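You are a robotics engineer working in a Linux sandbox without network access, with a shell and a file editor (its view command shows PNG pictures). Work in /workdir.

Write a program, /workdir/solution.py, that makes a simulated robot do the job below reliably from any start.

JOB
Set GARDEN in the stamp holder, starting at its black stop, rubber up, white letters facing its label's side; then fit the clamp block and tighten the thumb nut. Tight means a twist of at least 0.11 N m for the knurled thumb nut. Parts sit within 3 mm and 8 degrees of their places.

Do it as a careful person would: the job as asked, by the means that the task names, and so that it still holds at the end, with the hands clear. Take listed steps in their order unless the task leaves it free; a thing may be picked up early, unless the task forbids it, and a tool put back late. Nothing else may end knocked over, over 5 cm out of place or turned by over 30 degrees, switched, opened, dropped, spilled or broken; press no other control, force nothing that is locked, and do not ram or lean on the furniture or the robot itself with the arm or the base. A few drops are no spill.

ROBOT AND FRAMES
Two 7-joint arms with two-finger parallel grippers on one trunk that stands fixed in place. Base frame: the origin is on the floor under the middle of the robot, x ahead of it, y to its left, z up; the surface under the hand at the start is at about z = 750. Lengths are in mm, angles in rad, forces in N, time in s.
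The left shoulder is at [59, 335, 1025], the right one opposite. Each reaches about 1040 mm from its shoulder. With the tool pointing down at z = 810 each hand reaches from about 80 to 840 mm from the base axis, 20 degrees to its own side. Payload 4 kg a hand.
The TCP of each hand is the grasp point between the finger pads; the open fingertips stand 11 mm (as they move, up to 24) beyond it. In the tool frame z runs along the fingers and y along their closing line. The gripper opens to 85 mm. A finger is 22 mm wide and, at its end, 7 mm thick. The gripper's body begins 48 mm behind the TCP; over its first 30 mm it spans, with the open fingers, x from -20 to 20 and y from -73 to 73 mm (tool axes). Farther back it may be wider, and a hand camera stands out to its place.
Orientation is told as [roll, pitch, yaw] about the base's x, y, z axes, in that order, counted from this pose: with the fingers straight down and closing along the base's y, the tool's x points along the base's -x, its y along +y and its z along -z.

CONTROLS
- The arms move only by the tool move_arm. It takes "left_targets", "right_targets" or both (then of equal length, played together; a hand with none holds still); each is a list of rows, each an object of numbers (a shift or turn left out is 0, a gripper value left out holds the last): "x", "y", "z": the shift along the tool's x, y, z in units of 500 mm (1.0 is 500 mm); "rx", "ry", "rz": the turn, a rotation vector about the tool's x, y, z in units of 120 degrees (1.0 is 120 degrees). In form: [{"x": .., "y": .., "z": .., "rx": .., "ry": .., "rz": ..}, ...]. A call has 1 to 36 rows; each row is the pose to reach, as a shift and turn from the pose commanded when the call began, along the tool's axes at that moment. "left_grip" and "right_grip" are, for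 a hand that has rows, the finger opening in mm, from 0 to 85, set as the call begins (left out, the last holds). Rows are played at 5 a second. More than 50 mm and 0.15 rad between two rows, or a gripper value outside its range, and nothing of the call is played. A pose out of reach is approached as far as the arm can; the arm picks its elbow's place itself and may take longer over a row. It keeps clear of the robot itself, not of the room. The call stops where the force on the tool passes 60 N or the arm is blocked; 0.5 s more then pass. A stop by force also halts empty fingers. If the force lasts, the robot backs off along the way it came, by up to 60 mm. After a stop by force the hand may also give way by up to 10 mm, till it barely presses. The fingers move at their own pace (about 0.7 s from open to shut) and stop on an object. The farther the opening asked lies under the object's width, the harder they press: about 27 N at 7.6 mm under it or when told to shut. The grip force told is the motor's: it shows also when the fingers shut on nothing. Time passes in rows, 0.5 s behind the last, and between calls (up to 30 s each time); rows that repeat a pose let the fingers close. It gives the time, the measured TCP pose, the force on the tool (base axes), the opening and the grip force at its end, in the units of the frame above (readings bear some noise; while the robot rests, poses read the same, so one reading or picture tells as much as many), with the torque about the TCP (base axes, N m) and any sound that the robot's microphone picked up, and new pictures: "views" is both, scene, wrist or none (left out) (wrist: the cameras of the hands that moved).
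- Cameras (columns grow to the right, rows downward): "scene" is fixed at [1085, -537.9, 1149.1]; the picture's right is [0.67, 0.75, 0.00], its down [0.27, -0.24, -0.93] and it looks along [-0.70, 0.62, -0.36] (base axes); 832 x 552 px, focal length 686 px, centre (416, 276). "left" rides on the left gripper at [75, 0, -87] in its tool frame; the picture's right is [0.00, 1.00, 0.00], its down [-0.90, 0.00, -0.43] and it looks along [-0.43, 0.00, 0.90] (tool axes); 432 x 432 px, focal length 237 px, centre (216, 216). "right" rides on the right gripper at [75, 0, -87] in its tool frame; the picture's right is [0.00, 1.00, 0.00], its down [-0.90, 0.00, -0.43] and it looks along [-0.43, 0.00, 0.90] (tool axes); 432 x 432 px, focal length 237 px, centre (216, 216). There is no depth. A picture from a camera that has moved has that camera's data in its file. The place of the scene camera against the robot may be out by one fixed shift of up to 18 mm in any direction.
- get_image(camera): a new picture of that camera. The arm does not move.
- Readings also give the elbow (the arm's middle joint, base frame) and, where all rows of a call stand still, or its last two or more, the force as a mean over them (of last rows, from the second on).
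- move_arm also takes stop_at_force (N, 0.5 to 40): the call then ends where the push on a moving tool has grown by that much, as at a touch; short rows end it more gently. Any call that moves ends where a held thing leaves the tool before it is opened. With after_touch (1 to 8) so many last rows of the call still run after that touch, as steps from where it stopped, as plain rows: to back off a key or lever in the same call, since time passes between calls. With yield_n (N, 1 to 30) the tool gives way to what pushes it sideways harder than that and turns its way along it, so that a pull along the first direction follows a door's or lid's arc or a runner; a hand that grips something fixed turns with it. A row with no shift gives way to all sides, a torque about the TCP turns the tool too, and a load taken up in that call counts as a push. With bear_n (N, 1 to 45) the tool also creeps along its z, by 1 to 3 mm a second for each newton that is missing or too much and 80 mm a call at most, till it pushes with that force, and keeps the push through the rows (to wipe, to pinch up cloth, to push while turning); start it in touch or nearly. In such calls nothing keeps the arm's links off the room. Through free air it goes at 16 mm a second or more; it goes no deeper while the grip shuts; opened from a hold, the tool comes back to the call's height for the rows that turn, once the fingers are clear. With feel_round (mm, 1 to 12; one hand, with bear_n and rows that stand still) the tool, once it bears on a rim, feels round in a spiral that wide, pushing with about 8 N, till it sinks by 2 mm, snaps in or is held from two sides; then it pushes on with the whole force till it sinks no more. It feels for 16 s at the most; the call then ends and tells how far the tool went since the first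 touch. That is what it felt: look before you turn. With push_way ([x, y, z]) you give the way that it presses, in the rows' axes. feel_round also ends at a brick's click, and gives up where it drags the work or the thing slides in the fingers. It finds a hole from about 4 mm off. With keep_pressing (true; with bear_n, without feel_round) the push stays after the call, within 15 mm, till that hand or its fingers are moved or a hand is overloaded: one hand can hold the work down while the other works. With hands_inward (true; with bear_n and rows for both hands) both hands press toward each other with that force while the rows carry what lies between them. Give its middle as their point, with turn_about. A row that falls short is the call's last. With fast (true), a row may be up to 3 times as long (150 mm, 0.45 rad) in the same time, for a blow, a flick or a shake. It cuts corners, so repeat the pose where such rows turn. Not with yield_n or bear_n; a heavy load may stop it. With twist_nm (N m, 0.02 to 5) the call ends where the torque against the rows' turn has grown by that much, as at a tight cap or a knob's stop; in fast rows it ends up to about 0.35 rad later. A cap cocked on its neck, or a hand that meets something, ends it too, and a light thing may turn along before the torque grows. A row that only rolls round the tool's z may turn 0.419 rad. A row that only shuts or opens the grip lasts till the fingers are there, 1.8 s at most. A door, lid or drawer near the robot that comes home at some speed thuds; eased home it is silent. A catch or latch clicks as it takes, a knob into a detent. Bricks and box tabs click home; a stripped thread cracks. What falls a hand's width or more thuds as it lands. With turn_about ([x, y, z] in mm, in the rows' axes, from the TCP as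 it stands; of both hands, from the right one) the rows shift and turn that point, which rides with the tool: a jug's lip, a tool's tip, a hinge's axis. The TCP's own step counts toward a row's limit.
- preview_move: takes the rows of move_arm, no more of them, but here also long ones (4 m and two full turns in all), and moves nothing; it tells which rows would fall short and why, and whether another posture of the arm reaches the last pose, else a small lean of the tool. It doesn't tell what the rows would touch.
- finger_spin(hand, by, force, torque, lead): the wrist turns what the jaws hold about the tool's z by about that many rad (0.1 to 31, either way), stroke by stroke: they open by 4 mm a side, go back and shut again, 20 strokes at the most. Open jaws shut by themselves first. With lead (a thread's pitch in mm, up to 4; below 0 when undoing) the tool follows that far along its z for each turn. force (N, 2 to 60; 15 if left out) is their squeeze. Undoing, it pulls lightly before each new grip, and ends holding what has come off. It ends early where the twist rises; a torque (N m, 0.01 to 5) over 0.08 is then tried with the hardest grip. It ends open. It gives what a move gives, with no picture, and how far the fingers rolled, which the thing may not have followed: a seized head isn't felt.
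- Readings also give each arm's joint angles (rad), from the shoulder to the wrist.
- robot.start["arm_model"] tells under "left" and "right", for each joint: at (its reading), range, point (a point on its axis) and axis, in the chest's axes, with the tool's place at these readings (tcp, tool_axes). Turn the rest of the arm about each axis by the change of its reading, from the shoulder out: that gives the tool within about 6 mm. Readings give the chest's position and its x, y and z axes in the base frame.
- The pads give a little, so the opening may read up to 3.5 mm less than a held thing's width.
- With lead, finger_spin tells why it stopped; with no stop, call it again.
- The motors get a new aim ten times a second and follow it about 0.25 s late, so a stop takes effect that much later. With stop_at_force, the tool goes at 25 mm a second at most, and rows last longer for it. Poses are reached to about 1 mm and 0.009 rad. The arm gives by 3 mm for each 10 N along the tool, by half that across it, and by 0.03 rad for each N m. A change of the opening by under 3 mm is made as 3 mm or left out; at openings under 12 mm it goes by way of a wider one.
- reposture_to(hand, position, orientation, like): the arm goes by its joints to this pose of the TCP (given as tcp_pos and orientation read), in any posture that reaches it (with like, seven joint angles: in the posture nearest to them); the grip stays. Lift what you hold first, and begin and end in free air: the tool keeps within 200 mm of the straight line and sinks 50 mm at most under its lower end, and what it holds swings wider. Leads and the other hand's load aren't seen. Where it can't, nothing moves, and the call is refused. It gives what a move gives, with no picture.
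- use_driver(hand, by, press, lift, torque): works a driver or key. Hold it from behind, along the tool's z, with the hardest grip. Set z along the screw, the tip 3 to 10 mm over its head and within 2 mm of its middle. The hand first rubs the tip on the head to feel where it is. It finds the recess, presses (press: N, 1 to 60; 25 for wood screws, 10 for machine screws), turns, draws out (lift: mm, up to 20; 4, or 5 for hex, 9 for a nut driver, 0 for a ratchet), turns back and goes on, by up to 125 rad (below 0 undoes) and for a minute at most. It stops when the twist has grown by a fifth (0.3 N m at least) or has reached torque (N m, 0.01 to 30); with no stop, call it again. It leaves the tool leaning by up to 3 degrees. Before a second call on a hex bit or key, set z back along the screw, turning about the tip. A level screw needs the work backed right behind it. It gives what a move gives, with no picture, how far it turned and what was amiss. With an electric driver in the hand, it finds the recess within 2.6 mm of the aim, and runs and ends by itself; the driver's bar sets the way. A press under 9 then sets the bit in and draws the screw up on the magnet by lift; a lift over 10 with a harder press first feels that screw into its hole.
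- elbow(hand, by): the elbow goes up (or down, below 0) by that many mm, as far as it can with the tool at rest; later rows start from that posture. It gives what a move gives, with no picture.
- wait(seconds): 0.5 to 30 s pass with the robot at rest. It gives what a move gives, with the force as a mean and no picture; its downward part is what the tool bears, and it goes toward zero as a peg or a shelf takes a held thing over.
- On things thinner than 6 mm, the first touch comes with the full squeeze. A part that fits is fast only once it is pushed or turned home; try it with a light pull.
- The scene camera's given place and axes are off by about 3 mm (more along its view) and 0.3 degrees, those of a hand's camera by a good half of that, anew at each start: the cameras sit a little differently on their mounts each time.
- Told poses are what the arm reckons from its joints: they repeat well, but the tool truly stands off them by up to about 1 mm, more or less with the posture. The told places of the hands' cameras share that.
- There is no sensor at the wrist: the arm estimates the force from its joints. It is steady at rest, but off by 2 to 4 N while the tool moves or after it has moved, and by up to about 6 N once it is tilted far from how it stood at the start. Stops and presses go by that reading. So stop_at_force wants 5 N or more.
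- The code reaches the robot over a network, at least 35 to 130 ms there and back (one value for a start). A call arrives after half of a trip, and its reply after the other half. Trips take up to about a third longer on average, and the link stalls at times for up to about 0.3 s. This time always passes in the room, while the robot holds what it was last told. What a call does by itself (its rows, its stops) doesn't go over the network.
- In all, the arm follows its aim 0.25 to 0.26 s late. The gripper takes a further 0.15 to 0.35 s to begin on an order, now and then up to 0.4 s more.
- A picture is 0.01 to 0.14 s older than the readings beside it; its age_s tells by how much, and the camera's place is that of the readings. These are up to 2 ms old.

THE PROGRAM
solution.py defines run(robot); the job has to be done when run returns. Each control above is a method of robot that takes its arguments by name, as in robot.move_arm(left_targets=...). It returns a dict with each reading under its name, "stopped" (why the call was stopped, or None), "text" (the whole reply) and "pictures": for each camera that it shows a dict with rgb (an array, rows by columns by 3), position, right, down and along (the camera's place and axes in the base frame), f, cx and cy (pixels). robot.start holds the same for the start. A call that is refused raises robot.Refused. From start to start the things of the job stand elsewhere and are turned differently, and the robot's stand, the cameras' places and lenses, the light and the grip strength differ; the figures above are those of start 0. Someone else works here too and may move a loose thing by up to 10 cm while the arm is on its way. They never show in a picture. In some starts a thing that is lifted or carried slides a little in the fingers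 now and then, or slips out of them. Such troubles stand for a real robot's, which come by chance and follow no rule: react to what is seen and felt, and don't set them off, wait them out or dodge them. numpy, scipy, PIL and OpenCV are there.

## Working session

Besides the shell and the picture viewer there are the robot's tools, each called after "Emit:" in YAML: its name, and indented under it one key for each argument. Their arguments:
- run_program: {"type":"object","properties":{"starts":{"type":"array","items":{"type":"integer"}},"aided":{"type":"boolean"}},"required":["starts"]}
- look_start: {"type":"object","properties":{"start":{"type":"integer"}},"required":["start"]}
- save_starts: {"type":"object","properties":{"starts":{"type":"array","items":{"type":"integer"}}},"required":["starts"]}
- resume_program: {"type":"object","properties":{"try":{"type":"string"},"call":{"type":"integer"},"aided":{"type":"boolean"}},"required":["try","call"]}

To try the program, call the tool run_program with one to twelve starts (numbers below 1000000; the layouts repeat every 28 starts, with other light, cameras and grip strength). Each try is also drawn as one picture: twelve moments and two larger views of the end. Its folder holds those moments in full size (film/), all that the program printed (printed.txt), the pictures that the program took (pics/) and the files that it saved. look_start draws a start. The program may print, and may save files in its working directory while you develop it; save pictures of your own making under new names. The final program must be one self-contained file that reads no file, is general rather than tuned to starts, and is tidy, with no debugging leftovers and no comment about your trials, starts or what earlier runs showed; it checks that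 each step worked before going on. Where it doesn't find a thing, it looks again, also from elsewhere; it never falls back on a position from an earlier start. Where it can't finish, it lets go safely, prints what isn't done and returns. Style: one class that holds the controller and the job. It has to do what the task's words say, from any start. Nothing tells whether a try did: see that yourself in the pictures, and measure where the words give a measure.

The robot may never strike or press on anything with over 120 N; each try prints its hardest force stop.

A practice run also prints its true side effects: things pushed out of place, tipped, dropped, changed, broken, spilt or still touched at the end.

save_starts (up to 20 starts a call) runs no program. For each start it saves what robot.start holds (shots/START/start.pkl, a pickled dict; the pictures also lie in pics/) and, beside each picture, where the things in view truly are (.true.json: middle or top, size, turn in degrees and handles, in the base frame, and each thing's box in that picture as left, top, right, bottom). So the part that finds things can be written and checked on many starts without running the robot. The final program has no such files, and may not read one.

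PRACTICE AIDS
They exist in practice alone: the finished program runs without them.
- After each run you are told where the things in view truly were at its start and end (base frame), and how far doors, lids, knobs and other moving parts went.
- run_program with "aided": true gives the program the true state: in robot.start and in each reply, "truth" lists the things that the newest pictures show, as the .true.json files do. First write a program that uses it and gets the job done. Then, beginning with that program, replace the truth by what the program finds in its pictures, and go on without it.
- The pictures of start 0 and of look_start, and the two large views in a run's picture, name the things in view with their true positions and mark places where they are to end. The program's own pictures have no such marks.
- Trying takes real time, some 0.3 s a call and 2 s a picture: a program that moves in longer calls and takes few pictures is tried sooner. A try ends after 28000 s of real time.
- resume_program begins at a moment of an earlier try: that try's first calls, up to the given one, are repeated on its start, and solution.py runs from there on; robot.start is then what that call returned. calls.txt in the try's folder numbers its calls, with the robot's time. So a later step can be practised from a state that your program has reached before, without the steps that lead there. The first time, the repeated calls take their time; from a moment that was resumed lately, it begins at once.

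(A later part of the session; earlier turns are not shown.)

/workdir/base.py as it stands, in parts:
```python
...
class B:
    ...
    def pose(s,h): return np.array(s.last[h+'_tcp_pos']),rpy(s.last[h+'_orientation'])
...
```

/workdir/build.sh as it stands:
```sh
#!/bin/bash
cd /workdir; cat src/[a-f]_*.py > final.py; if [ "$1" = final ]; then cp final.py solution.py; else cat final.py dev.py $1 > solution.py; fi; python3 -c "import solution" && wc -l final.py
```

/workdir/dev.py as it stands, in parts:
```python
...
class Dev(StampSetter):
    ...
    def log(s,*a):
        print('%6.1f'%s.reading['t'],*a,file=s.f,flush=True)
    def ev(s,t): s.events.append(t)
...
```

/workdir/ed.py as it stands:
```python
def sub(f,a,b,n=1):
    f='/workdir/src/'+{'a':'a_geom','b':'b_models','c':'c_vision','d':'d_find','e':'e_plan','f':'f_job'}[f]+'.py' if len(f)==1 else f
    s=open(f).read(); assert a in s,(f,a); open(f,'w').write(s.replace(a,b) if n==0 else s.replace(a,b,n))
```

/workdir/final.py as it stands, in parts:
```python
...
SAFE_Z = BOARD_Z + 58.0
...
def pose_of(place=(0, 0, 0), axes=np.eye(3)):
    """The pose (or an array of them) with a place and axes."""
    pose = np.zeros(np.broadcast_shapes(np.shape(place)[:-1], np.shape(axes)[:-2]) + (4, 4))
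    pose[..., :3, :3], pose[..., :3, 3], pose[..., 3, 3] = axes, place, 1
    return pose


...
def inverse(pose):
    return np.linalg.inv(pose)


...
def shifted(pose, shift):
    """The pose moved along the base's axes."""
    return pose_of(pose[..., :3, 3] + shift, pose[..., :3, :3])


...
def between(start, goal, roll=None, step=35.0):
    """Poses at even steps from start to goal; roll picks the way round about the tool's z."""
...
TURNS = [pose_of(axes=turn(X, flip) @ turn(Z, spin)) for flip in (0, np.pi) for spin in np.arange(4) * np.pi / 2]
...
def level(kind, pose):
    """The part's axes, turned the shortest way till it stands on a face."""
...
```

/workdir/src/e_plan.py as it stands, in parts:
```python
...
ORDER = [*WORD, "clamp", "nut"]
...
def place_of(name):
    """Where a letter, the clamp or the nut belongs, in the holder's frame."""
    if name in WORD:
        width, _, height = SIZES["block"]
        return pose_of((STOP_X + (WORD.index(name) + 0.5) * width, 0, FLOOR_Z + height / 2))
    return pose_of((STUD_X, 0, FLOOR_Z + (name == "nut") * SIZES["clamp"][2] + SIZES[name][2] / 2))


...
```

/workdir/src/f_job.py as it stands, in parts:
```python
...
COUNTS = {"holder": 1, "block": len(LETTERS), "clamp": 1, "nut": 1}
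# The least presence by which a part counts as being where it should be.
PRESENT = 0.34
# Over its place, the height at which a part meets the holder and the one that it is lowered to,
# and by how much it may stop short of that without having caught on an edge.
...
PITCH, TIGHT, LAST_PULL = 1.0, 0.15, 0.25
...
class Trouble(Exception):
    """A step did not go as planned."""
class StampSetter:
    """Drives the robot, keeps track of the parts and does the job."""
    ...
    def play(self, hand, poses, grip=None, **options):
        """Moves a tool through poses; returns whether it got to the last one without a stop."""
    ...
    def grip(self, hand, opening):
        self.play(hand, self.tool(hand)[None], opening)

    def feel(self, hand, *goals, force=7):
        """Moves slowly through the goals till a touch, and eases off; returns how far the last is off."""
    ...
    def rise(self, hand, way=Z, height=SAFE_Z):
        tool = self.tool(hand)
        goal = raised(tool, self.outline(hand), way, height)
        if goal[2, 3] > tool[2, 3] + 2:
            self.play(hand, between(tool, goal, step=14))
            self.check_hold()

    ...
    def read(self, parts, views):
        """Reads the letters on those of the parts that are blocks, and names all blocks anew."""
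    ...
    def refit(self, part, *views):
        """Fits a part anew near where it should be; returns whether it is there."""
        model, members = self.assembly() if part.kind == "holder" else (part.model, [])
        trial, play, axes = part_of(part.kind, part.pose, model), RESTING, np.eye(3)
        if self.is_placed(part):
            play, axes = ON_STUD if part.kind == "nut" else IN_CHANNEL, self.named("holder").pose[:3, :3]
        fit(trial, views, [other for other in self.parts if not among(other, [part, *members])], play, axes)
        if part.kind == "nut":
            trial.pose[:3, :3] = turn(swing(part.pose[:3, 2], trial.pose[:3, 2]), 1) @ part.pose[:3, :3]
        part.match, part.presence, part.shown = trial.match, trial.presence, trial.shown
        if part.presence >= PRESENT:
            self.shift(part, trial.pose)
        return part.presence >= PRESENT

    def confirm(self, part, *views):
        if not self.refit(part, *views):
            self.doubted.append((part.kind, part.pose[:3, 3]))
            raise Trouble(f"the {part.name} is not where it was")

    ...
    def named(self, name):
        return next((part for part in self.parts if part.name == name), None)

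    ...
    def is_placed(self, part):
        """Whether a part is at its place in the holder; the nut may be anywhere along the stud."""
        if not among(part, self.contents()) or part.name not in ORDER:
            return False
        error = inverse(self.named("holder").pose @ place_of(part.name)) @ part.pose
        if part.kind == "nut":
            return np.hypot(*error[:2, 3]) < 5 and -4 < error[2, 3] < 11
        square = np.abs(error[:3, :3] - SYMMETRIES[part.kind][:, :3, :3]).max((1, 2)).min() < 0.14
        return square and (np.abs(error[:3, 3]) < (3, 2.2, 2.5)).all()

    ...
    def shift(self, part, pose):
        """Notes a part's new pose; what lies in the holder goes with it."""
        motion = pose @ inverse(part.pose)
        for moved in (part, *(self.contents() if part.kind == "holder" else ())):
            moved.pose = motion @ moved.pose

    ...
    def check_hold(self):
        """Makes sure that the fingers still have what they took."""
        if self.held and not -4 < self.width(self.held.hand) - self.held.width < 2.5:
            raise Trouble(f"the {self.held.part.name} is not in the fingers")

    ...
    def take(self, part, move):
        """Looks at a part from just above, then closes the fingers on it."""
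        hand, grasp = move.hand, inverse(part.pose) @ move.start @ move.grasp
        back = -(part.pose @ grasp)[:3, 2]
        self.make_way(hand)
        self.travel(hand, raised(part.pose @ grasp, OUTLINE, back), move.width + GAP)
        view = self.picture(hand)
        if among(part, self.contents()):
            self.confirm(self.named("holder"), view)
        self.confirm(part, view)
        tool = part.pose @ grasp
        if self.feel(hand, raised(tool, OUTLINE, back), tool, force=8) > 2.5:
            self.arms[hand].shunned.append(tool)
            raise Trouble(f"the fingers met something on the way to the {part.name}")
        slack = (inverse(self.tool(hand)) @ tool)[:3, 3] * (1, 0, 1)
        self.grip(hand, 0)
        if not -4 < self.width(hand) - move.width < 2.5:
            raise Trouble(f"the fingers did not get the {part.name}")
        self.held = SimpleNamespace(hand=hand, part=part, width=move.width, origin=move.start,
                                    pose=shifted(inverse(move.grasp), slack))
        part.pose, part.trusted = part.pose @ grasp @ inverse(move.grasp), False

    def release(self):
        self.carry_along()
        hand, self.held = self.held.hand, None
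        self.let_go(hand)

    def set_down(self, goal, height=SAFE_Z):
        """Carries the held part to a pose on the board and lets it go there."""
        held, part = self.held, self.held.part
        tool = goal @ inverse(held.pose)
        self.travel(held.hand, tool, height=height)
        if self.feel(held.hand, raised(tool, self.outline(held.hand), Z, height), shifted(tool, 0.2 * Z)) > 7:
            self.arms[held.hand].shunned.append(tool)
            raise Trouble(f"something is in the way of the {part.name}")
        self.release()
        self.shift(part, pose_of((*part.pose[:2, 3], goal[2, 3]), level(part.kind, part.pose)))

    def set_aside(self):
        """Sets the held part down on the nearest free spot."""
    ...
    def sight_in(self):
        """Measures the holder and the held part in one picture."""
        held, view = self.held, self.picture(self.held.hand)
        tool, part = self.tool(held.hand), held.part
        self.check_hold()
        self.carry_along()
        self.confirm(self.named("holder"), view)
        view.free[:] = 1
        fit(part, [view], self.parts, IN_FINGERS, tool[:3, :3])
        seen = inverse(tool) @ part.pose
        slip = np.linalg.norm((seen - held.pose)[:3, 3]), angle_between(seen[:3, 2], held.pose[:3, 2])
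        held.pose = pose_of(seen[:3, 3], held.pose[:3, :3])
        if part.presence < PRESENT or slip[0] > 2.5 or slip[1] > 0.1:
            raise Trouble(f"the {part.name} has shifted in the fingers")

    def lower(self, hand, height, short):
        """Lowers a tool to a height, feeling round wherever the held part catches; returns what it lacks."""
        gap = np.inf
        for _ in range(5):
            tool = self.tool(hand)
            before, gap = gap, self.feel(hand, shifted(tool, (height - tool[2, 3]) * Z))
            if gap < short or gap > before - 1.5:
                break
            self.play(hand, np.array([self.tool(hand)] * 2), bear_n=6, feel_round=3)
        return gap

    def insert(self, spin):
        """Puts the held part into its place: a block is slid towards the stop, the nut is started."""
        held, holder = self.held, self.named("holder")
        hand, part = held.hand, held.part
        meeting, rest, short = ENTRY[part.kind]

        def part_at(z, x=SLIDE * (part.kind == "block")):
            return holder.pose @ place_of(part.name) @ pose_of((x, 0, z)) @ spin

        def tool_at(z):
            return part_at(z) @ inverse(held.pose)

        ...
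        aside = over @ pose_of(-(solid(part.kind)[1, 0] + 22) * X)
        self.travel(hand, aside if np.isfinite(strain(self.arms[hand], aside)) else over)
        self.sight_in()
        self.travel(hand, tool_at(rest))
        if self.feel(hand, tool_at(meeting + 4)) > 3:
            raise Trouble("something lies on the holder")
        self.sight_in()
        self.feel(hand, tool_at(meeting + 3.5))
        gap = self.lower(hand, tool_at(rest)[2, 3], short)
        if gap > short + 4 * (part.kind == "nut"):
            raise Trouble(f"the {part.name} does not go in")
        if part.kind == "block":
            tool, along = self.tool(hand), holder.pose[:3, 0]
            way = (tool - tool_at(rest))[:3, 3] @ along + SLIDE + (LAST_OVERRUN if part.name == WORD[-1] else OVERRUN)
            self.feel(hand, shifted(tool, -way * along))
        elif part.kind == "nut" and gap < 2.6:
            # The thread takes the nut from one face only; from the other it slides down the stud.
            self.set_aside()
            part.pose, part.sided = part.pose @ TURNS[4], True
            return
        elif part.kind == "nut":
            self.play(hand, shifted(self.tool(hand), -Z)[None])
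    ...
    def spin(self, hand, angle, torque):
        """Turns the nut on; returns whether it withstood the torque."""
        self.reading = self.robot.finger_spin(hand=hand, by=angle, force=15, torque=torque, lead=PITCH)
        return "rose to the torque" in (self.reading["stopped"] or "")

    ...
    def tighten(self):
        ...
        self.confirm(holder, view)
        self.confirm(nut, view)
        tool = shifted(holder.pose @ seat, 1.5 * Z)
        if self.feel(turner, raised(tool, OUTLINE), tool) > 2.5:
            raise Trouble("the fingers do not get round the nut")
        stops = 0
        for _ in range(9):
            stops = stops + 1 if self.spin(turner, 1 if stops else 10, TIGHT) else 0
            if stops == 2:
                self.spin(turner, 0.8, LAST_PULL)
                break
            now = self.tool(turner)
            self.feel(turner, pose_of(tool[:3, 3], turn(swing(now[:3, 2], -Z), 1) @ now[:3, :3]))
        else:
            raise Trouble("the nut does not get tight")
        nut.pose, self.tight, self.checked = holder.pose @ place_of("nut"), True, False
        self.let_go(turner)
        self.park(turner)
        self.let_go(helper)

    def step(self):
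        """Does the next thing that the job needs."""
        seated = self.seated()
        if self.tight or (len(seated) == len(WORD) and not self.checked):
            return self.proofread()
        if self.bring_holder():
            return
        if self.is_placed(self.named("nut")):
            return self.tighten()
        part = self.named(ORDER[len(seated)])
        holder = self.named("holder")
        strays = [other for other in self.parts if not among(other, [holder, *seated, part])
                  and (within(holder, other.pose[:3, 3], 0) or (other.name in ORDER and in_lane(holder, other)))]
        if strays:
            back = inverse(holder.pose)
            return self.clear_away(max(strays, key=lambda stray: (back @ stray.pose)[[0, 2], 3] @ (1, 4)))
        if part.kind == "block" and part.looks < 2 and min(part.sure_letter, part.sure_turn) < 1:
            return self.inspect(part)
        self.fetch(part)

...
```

View /workdir/v/a.png

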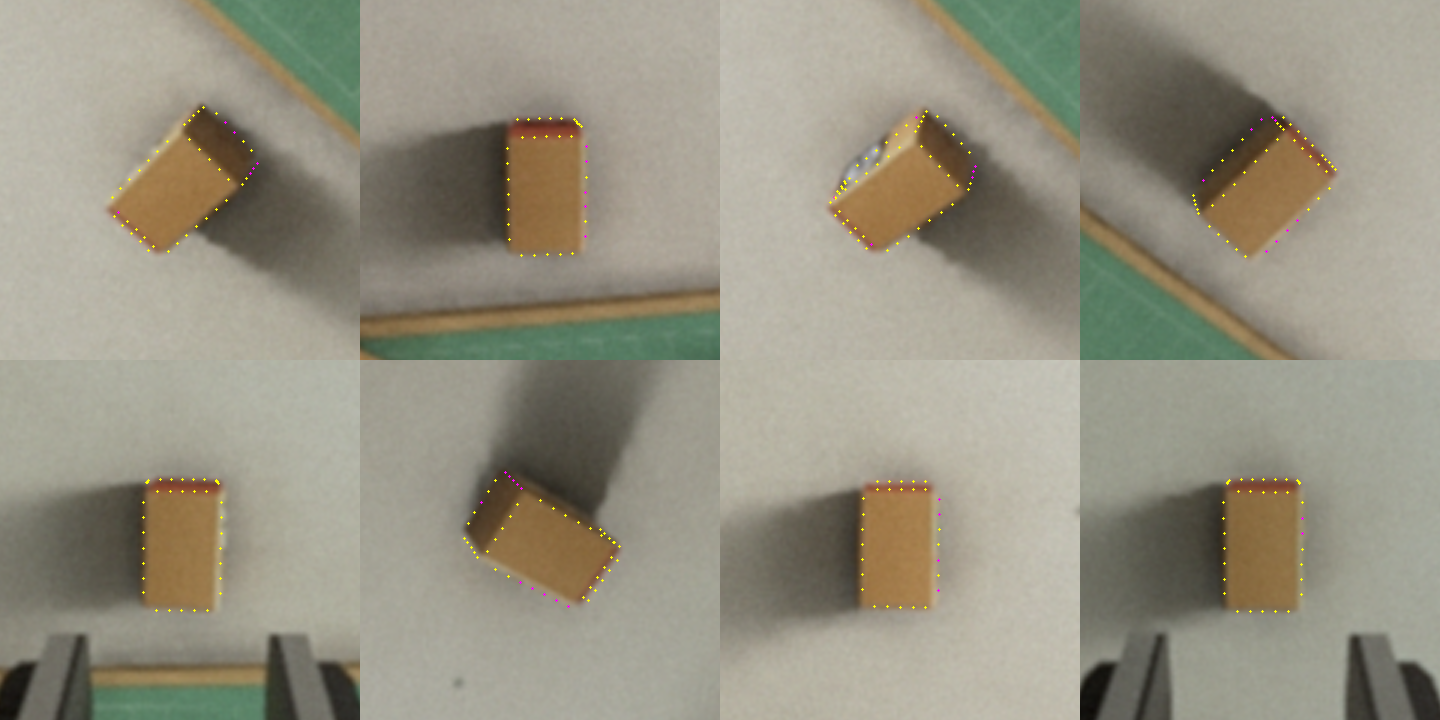

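```bash
cd /workdir && export OMP_NUM_THREADS=1 && cp -r src bak/src_024 && python3 - <<'E'
from ed import *
s=open('src/f_job.py').read()
a=s.index('    def lower(self');b=s.index('    def insert(self')
s=s[:a]+'''    def lower(self, hand, height, short):
        """Lowers a tool to a height, feeling round wherever the held part catches; returns what it lacks."""
        gap, searched = np.inf, False
        for _ in range(10):
            tool = self.tool(hand)
            before, gap = gap, self.feel(hand, shifted(tool, (height - tool[2, 3]) * Z))
            caught = gap > before - 1.5
            if gap < short or (caught and searched):
                break
            if caught:
                self.play(hand, np.array([self.tool(hand)] * 2), bear_n=6, feel_round=2.5)
            searched = caught
        return gap

'''+s[b:]
open('src/f_job.py','w').write(s)
sub('f','''            raise Trouble(f"the {part.name} does not go in")
''','''            raise Trouble(f"the {part.name} does not go in")
        # Feeling round may have drawn the holder along.
        drawn = (self.tool(hand) - tool_at(rest))[:3, 3] * (1, part.kind != "block", 0)
''') if 0 else None
sub('f','''        gap = self.lower(hand, tool_at(rest)[2, 3], short)
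''','''        gap = self.lower(hand, tool_at(rest)[2, 3], short)
        drawn = (self.tool(hand) - tool_at(rest))[:3, 3] * (1, 1, 0)
        if part.kind != "block" and np.linalg.norm(drawn) > 2.5:
            self.shift(holder, shifted(holder.pose, drawn))
''')
sub('f','''        self.confirm(part, view)
        part.trusted = self.is_placed(part)
''','''        self.confirm(part, view)
        self.read([part], [view])
        part.trusted = self.is_placed(part)
''')
sub('f','''        self.release()
        self.shift(part, pose_of((*part.pose[:2, 3], goal[2, 3]), level(part.kind, part.pose)))
''','''        self.release()
        self.shift(part, pose_of((*part.pose[:2, 3], goal[2, 3]), level(part.kind, part.pose)))
        part.looks = 0
''')
sub('f','min(part.sure_letter, part.sure_turn) < 1:','min(part.sure_letter, part.sure_turn) < 1.5:')
sub('f','''        if part.presence >= PRESENT:
            self.shift(part, trial.pose)
        return part.presence >= PRESENT
''','''        there = part.presence >= (STILL_PRESENT if part.trusted else PRESENT)
        if there:
            self.shift(part, trial.pose)
        return there
''')
sub('f','if part.presence < PRESENT or slip[0]','if part.presence < STILL_PRESENT or slip[0]')
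sub('f','''# The least presence by which a part counts as being where it should be.
PRESENT = 0.34
''','''# The least presence by which a part counts as being where it should be: in general, and if it is held or set.
PRESENT, STILL_PRESENT = 0.34, 0.26
''')
sub('f','''            if stops == 2:
                self.spin(turner, 0.8, LAST_PULL)
                break
''','''            if stops == 2:
                self.spin(turner, 0.8, LAST_PULL)
                break
''')
sub('f','''        else:
            raise Trouble("the nut does not get tight")
        nut.pose, self.tight, self.checked = holder.pose @ place_of("nut"), True, False
''','''        # A nut that meets no stop is not on the thread, and has to be turned over.
        self.tight, self.checked, nut.sided = stops > 0, False, True
        nut.pose = holder.pose @ place_of("nut") @ TURNS[0 if self.tight else 4]
''')
sub('f','return np.hypot(*error[:2, 3]) < 5 and -4 < error[2, 3] < 11','return np.hypot(*error[:2, 3]) < 5 and -4 < error[2, 3] < 11 and (error[2, 2] > 0 or not part.sided)')
E
cat > x2.py <<'E'

import random
class Drop(Dev):
    """Opens the fingers on purpose now and then."""
    def __init__(s,robot):
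        super().__init__(robot);s.rng=random.Random(int(robot.start['left_tcp_pos'][0]*10));s.left=6;s.n=None
    def take(s,p,m):
        s.n=None;super().take(p,m)
        if s.left and getattr(m,'last',False) and p.name in ORDER[2:] and s.rng.random()<(.55 if p.kind=='block' else .7): s.n=s.rng.choice([1,1,2,2,3]);s.armed=False
    def sight_in(s):
        s.armed=True;s.maybe();super().sight_in();s.maybe()
    def maybe(s):
        if s.n is None or not s.held: return
        s.n-=1
        if s.n==0:
            s.n=None;s.left-=1;h=s.held.hand;T=s.tool(h);a=s.rng.uniform(0,6.28)
            G=shifted(T,np.array([np.cos(a),np.sin(a),0])*s.rng.uniform(0,25)*(T[2,3]>838))
            StampSetter.play(s,h,between(T,G));s.log('DROP',s.held.part.name,(inverse(s.named('holder').pose)@G@s.held.pose)[:3,3].round());s.ev('v')
            StampSetter.play(s,h,np.array([G,G]),40);s.held,hd=None,s.held;s.rise(h,Z,SAFE_Z+20);s.grip(h,0);s.held=hd;s.check_hold()
MOST_TROUBLES=14
Dev=Drop
E
./build.sh x2.py
```

```text
1639 final.py
```

Emit:
run_program:
  starts: [34,40,46,38]
  aided: true

```text
start 34: the program ran to its end; ended at 848 s after 320 calls; force stops 0; side effects: none; picture: runs/025_start34/film.png
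truly, at the start (base frame, mm): stamp holder middle [650.0, -87.0, 779.0], turned -90.0 degrees; letter g block middle [703.0, -97.0, 775.0], turned -57.0 degrees; letter a block middle [710.0, -155.0, 775.0], turned 160.0 degrees; letter r block middle [493.0, -295.0, 775.0], turned -106.0 degrees; letter d block middle [510.0, -191.0, 775.0], turned -13.0 degrees; letter e block middle [664.0, -225.0, 775.0], turned -114.0 degrees; letter n block middle [604.0, -37.0, 775.0], turned 100.0 degrees; clamp block middle [503.0, -131.0, 767.0], turned 44.0 degrees; knurled thumb nut middle [515.0, -391.0, 761.0], turned -2.0 degrees; letter s block middle [590.0, 145.0, 775.0], turned -86.0 degrees; letter o block middle [590.0, -260.0, 775.0], turned -86.0 degrees; green craft board middle [600.0, -90.0, 754.0], turned -90.0 degrees; letter t block middle [655.0, -330.0, 775.0], turned -83.0 degrees; pen cap middle [749.0, 240.0, 756.0], turned -88.0 degrees; black journal pen middle [747.0, 294.0, 755.0], turned -88.0 degrees; curl of backing paper middle [816.0, -38.0, 753.0], its own corners [[845.0, -28.0, 750.0], [797.0, -65.0, 750.0], [797.0, -65.0, 756.0], [845.0, -28.0, 756.0]], 77% lying open
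truly, at the end (base frame, mm): stamp holder middle [649.0, -90.0, 779.0], turned -90.0 degrees; letter g block middle [649.0, -10.0, 789.0], turned -90.0 degrees; letter a block middle [649.0, -30.0, 789.0], turned -90.0 degrees; letter r block middle [649.0, -50.0, 789.0], turned -90.0 degrees; letter d block middle [649.0, -70.0, 789.0], turned -90.0 degrees; letter e block middle [649.0, -90.0, 789.0], turned -90.0 degrees; letter n block middle [649.0, -110.0, 789.0], turned -90.0 degrees; clamp block middle [649.0, -154.0, 781.0], turned -90.0 degrees; knurled thumb nut middle [649.0, -154.0, 796.0], turned 172.0 degrees; letter t block middle [654.0, -330.0, 775.0], turned -83.0 degrees; letter o block middle [589.0, -260.0, 775.0], turned -86.0 degrees
truly, parts that move: bead page marker turns from -100 (shut) to 100 (open) degrees: 0.4 at the start, 0.4 to 0.4 on the way, 0.4 at the end; squared page turns from 0 (shut) to 180 (open) degrees: 180 at the start, 180 to 180 on the way, 180 at the end; tea-stained page turns from 0 (shut) to 180 (open) degrees: -0 at the start, -0 to -0 on the way, -0 at the end; bead page marker turns from -100 (shut) to 100 (open) degrees: 0.4 at the start, 0.4 to 0.4 on the way, 0.4 at the end; bead page marker turns from -100 (shut) to 100 (open) degrees: 0.4 at the start, 0.4 to 0.4 on the way, 0.4 at the end; journal front cover turns from 0 (shut) to 180 (open) degrees: 180 at the start, 180 to 180 on the way, 180 at the end; checked page turns from 0 (shut) to 180 (open) degrees: -0 at the start, -0 to -0 on the way, -0 at the end; blue page turns from 0 (shut) to 180 (open) degrees: -0 at the start, -0 to -0 on the way, -0 at the end
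Looking again: the D has shifted in the fingers.
Looking again: the clamp is not in the fingers.
GARDEN is set and clamped, and the nut is tight.
Gr Ar Rr Dr v ! ?R Rr Dr Er Nl Nr clr v ! clr nur hol

start 40: the program ran to its end; ended at 2980 s after 993 calls; force stops 0; side effects: none; picture: runs/025_start40/film.png
truly, at the start (base frame, mm): stamp holder middle [649.0, -128.0, 779.0], turned -88.0 degrees; letter g block middle [576.0, -184.0, 775.0], turned -157.0 degrees; letter a block middle [715.0, -128.0, 775.0], turned 156.0 degrees; letter r block middle [528.0, 55.0, 775.0], turned 144.0 degrees; letter d block middle [473.0, -277.0, 766.0], turned -56.0 degrees; letter e block middle [589.0, -97.0, 775.0], turned 150.0 degrees; letter n block middle [596.0, -22.0, 775.0], turned 106.0 degrees; clamp block middle [639.0, 73.0, 767.0], turned -178.0 degrees; knurled thumb nut middle [608.0, -358.0, 765.0], turned -73.0 degrees; letter s block middle [580.0, 102.0, 775.0], turned -84.0 degrees; letter o block middle [596.0, -303.0, 775.0], turned -84.0 degrees; letter t block middle [664.0, -370.0, 775.0], turned -81.0 degrees; green craft board middle [599.0, -133.0, 754.0], turned -88.0 degrees
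truly, at the end (base frame, mm): stamp holder middle [649.0, -126.0, 779.0], turned -88.0 degrees; letter g block middle [646.0, -47.0, 789.0], turned -88.0 degrees; letter a block middle [646.0, -67.0, 789.0], turned -88.0 degrees; letter r block middle [649.0, -54.0, 822.0], turned -81.0 degrees; letter d block middle [473.0, -277.0, 766.0], turned -56.0 degrees; letter e block middle [589.0, -97.0, 775.0], turned 150.0 degrees; letter n block middle [596.0, -22.0, 775.0], turned 106.0 degrees; clamp block middle [639.0, 73.0, 767.0], turned -178.0 degrees; knurled thumb nut middle [608.0, -358.0, 765.0], turned -73.0 degrees; letter o block middle [596.0, -303.0, 775.0], turned -84.0 degrees; letter t block middle [664.0, -370.0, 775.0], turned -81.0 degrees
truly, parts that move: bead page marker turns from -100 (shut) to 100 (open) degrees: 0.4 at the start, 0.4 to 0.4 on the way, 0.4 at the end; bead page marker turns from -100 (shut) to 100 (open) degrees: 0.4 at the start, 0.4 to 0.4 on the way, 0.4 at the end; bead page marker turns from -100 (shut) to 100 (open) degrees: 0.4 at the start, 0.4 to 0.4 on the way, 0.4 at the end; squared page turns from 0 (shut) to 180 (open) degrees: 180 at the start, 180 to 180 on the way, 180 at the end
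Looking again: the R is not in the fingers.
Looking again: the R is not in the fingers.
Looking again: the R is not in the fingers.
Looking again: the R is not in the fingers.
Looking again: not all parts are to be seen.
Looking again: not all parts are to be seen.
Looking again: not all parts are to be seen.
Looking again: not all parts are to be seen.
Looking again: not all parts are to be seen.
Looking again: not all parts are to be seen.
Looking again: not all parts are to be seen.
Looking again: not all parts are to be seen.
Looking again: not all parts are to be seen.
Looking again: not all parts are to be seen.
Not done: the R is not in its place; the D is not in its place; the E is not in its place; the N is not in its place; the clamp is not in its place; the nut is not in its place; the nut is not tight; the work is not checked.
Gr Ar Rr v ! Rl Rl Rr v ! Rr v ! Rr v ! ! ! ! ! ! ! ! ! ! !

start 46: the program ran to its end; ended at 2964 s after 1013 calls; force stops 0; side effects: none; picture: runs/025_start46/film.png
truly, at the start (base frame, mm): stamp holder middle [625.0, 85.0, 779.0], turned 88.0 degrees; letter g block middle [482.0, -146.0, 775.0], turned 25.0 degrees; letter a block middle [600.0, -42.0, 775.0], turned -99.0 degrees; letter r block middle [704.0, 27.0, 775.0], turned 9.0 degrees; letter d block middle [489.0, -198.0, 775.0], turned 109.0 degrees; letter e block middle [556.0, 297.0, 775.0], turned -89.0 degrees; letter n block middle [545.0, 140.0, 775.0], turned -50.0 degrees; clamp block middle [504.0, 261.0, 767.0], turned -180.0 degrees; knurled thumb nut middle [558.0, 0.0, 765.0], turned 28.0 degrees; letter s block middle [593.0, 292.0, 775.0], turned -87.0 degrees; letter o block middle [587.0, -113.0, 775.0], turned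 -87.0 degrees; letter t block middle [652.0, -183.0, 775.0], turned -84.0 degrees; green craft board middle [600.0, 57.0, 754.0], turned -91.0 degrees; pen cap middle [749.0, 340.0, 756.0], turned -88.0 degrees; black journal pen middle [747.0, 394.0, 755.0], turned -88.0 degrees; double-sided tape roll middle [788.0, -338.0, 754.0], turned 177.0 degrees
truly, at the end (base frame, mm): stamp holder middle [622.0, 81.0, 779.0], turned 87.0 degrees; letter g block middle [619.0, 1.0, 789.0], turned 87.0 degrees; letter a block middle [620.0, 21.0, 789.0], turned 87.0 degrees; letter r block middle [621.0, 41.0, 789.0], turned 87.0 degrees; letter d block middle [622.0, 61.0, 789.0], turned 87.0 degrees; letter e block middle [623.0, 82.0, 789.0], turned 87.0 degrees; letter n block middle [617.0, 58.0, 822.0], turned 81.0 degrees; clamp block middle [504.0, 261.0, 767.0], turned -180.0 degrees; knurled thumb nut middle [558.0, 0.0, 765.0], turned 28.0 degrees; letter s block middle [593.0, 292.0, 775.0], turned -87.0 degrees
truly, parts that move: bead page marker turns from -100 (shut) to 100 (open) degrees: 0.4 at the start, 0.4 to 0.4 on the way, 0.4 at the end; bead page marker turns from -100 (shut) to 100 (open) degrees: 0.4 at the start, 0.4 to 0.4 on the way, 0.4 at the end; bead page marker turns from -100 (shut) to 100 (open) degrees: 0.4 at the start, 0.4 to 0.4 on the way, 0.4 at the end; journal front cover turns from 0 (shut) to 180 (open) degrees: 180 at the start, 180 to 180 on the way, 180 at the end; squared page turns from 0 (shut) to 180 (open) degrees: 180 at the start, 180 to 180 on the way, 180 at the end
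Looking again: the G has shifted in the fingers.
Looking again: the N is not in the fingers.
Looking again: the fingers did not get the N.
Looking again: the N is not in the fingers.
Looking again: the N is not in the fingers.
Looking again: the N is not in the fingers.
Looking again: the N is not where it was.
Looking again: not all parts are to be seen.
Looking again: not all parts are to be seen.
Looking again: not all parts are to be seen.
Looking again: not all parts are to be seen.
Looking again: not all parts are to be seen.
Looking again: not all parts are to be seen.
Looking again: not all parts are to be seen.
Not done: the N is not in its place; the clamp is not in its place; the nut is not in its place; the nut is not tight; the work is not checked.
Gl ! Gr Al Rl Rl Dl El El Nl v ! ?N ?N Nl ?N ?N Nr ! ?N ?N Nr Nl v ! Nl El Nl Nr ! Nl Nl v ! ?N ! ! ! ! ! ! ! !

start 38: the program ran to its end; ended at 2623 s after 923 calls; force stops 0; side effects: letter nut is still touched; picture: runs/025_start38/film.png
truly, at the start (base frame, mm): stamp holder middle [662.0, 19.0, 779.0], turned -83.0 degrees; letter g block middle [724.0, -124.0, 775.0], turned -30.0 degrees; letter a block middle [560.0, 207.0, 775.0], turned -161.0 degrees; letter r block middle [748.0, -31.0, 775.0], turned 17.0 degrees; letter d block middle [672.0, -108.0, 775.0], turned -23.0 degrees; letter e block middle [564.0, 72.0, 775.0], turned -66.0 degrees; letter n block middle [752.0, 165.0, 775.0], turned 1.0 degrees; clamp block middle [543.0, -100.0, 767.0], turned 124.0 degrees; knurled thumb nut middle [528.0, -192.0, 765.0], turned 93.0 degrees; letter o block middle [627.0, -156.0, 775.0], turned -88.0 degrees; letter t block middle [689.0, -228.0, 775.0],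 turned -85.0 degrees; green craft board middle [642.0, 14.0, 754.0], turned -92.0 degrees; letter s block middle [639.0, 249.0, 775.0], turned -88.0 degrees
truly, at the end (base frame, mm): stamp holder middle [661.0, 21.0, 779.0], turned -83.0 degrees; letter g block middle [652.0, 100.0, 789.0], turned -83.0 degrees; letter a block middle [654.0, 81.0, 789.0], turned -83.0 degrees; letter r block middle [657.0, 61.0, 789.0], turned -83.0 degrees; letter d block middle [659.0, 41.0, 789.0], turned -83.0 degrees; letter e block middle [661.0, 21.0, 789.0], turned -83.0 degrees; letter n block middle [663.0, 1.0, 789.0], turned -83.0 degrees; clamp block middle [669.0, -42.0, 781.0], turned 97.0 degrees; knurled thumb nut middle [122.0, -36.0, 146.0], turned -74.0 degrees
truly, parts that move: bead page marker turns from -100 (shut) to 100 (open) degrees: 0.4 at the start, 0.4 to 0.4 on the way, 0.4 at the end; bead page marker turns from -100 (shut) to 100 (open) degrees: 0.4 at the start, 0.4 to 0.4 on the way, 0.4 at the end; bead page marker turns from -100 (shut) to 100 (open) degrees: 0.4 at the start, 0.4 to 0.4 on the way, 0.4 at the end
Looking again: the R is not in the fingers.
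Looking again: the R is not in the fingers.
Looking again: the D is not in the fingers.
Looking again: the E is not in the fingers.
Looking again: the clamp is not in the fingers.
Looking again: the clamp is not in the fingers.
Looking again: the nut is not in the fingers.
Looking again: the nut is not in the fingers.
Looking again: the nut is not where it was.
Looking again: there is no way to take hold of the nut.
Looking again: not all parts are to be seen.
Looking again: not all parts are to be seen.
Looking again: not all parts are to be seen.
Looking again: not all parts are to be seen.
Not done: the nut is not in its place; the nut is not tight; the work is not checked.
Gr Gl Al Rr Rl v ! Rr Rl v ! Rl Rr Rl Dr v ! Dl El v ! ?E ?E El ?E ?E Er ?E El Nl Nr clr v ! clr clr v ! clr nur ! nur ! nur ! ! ! ! ! !
```

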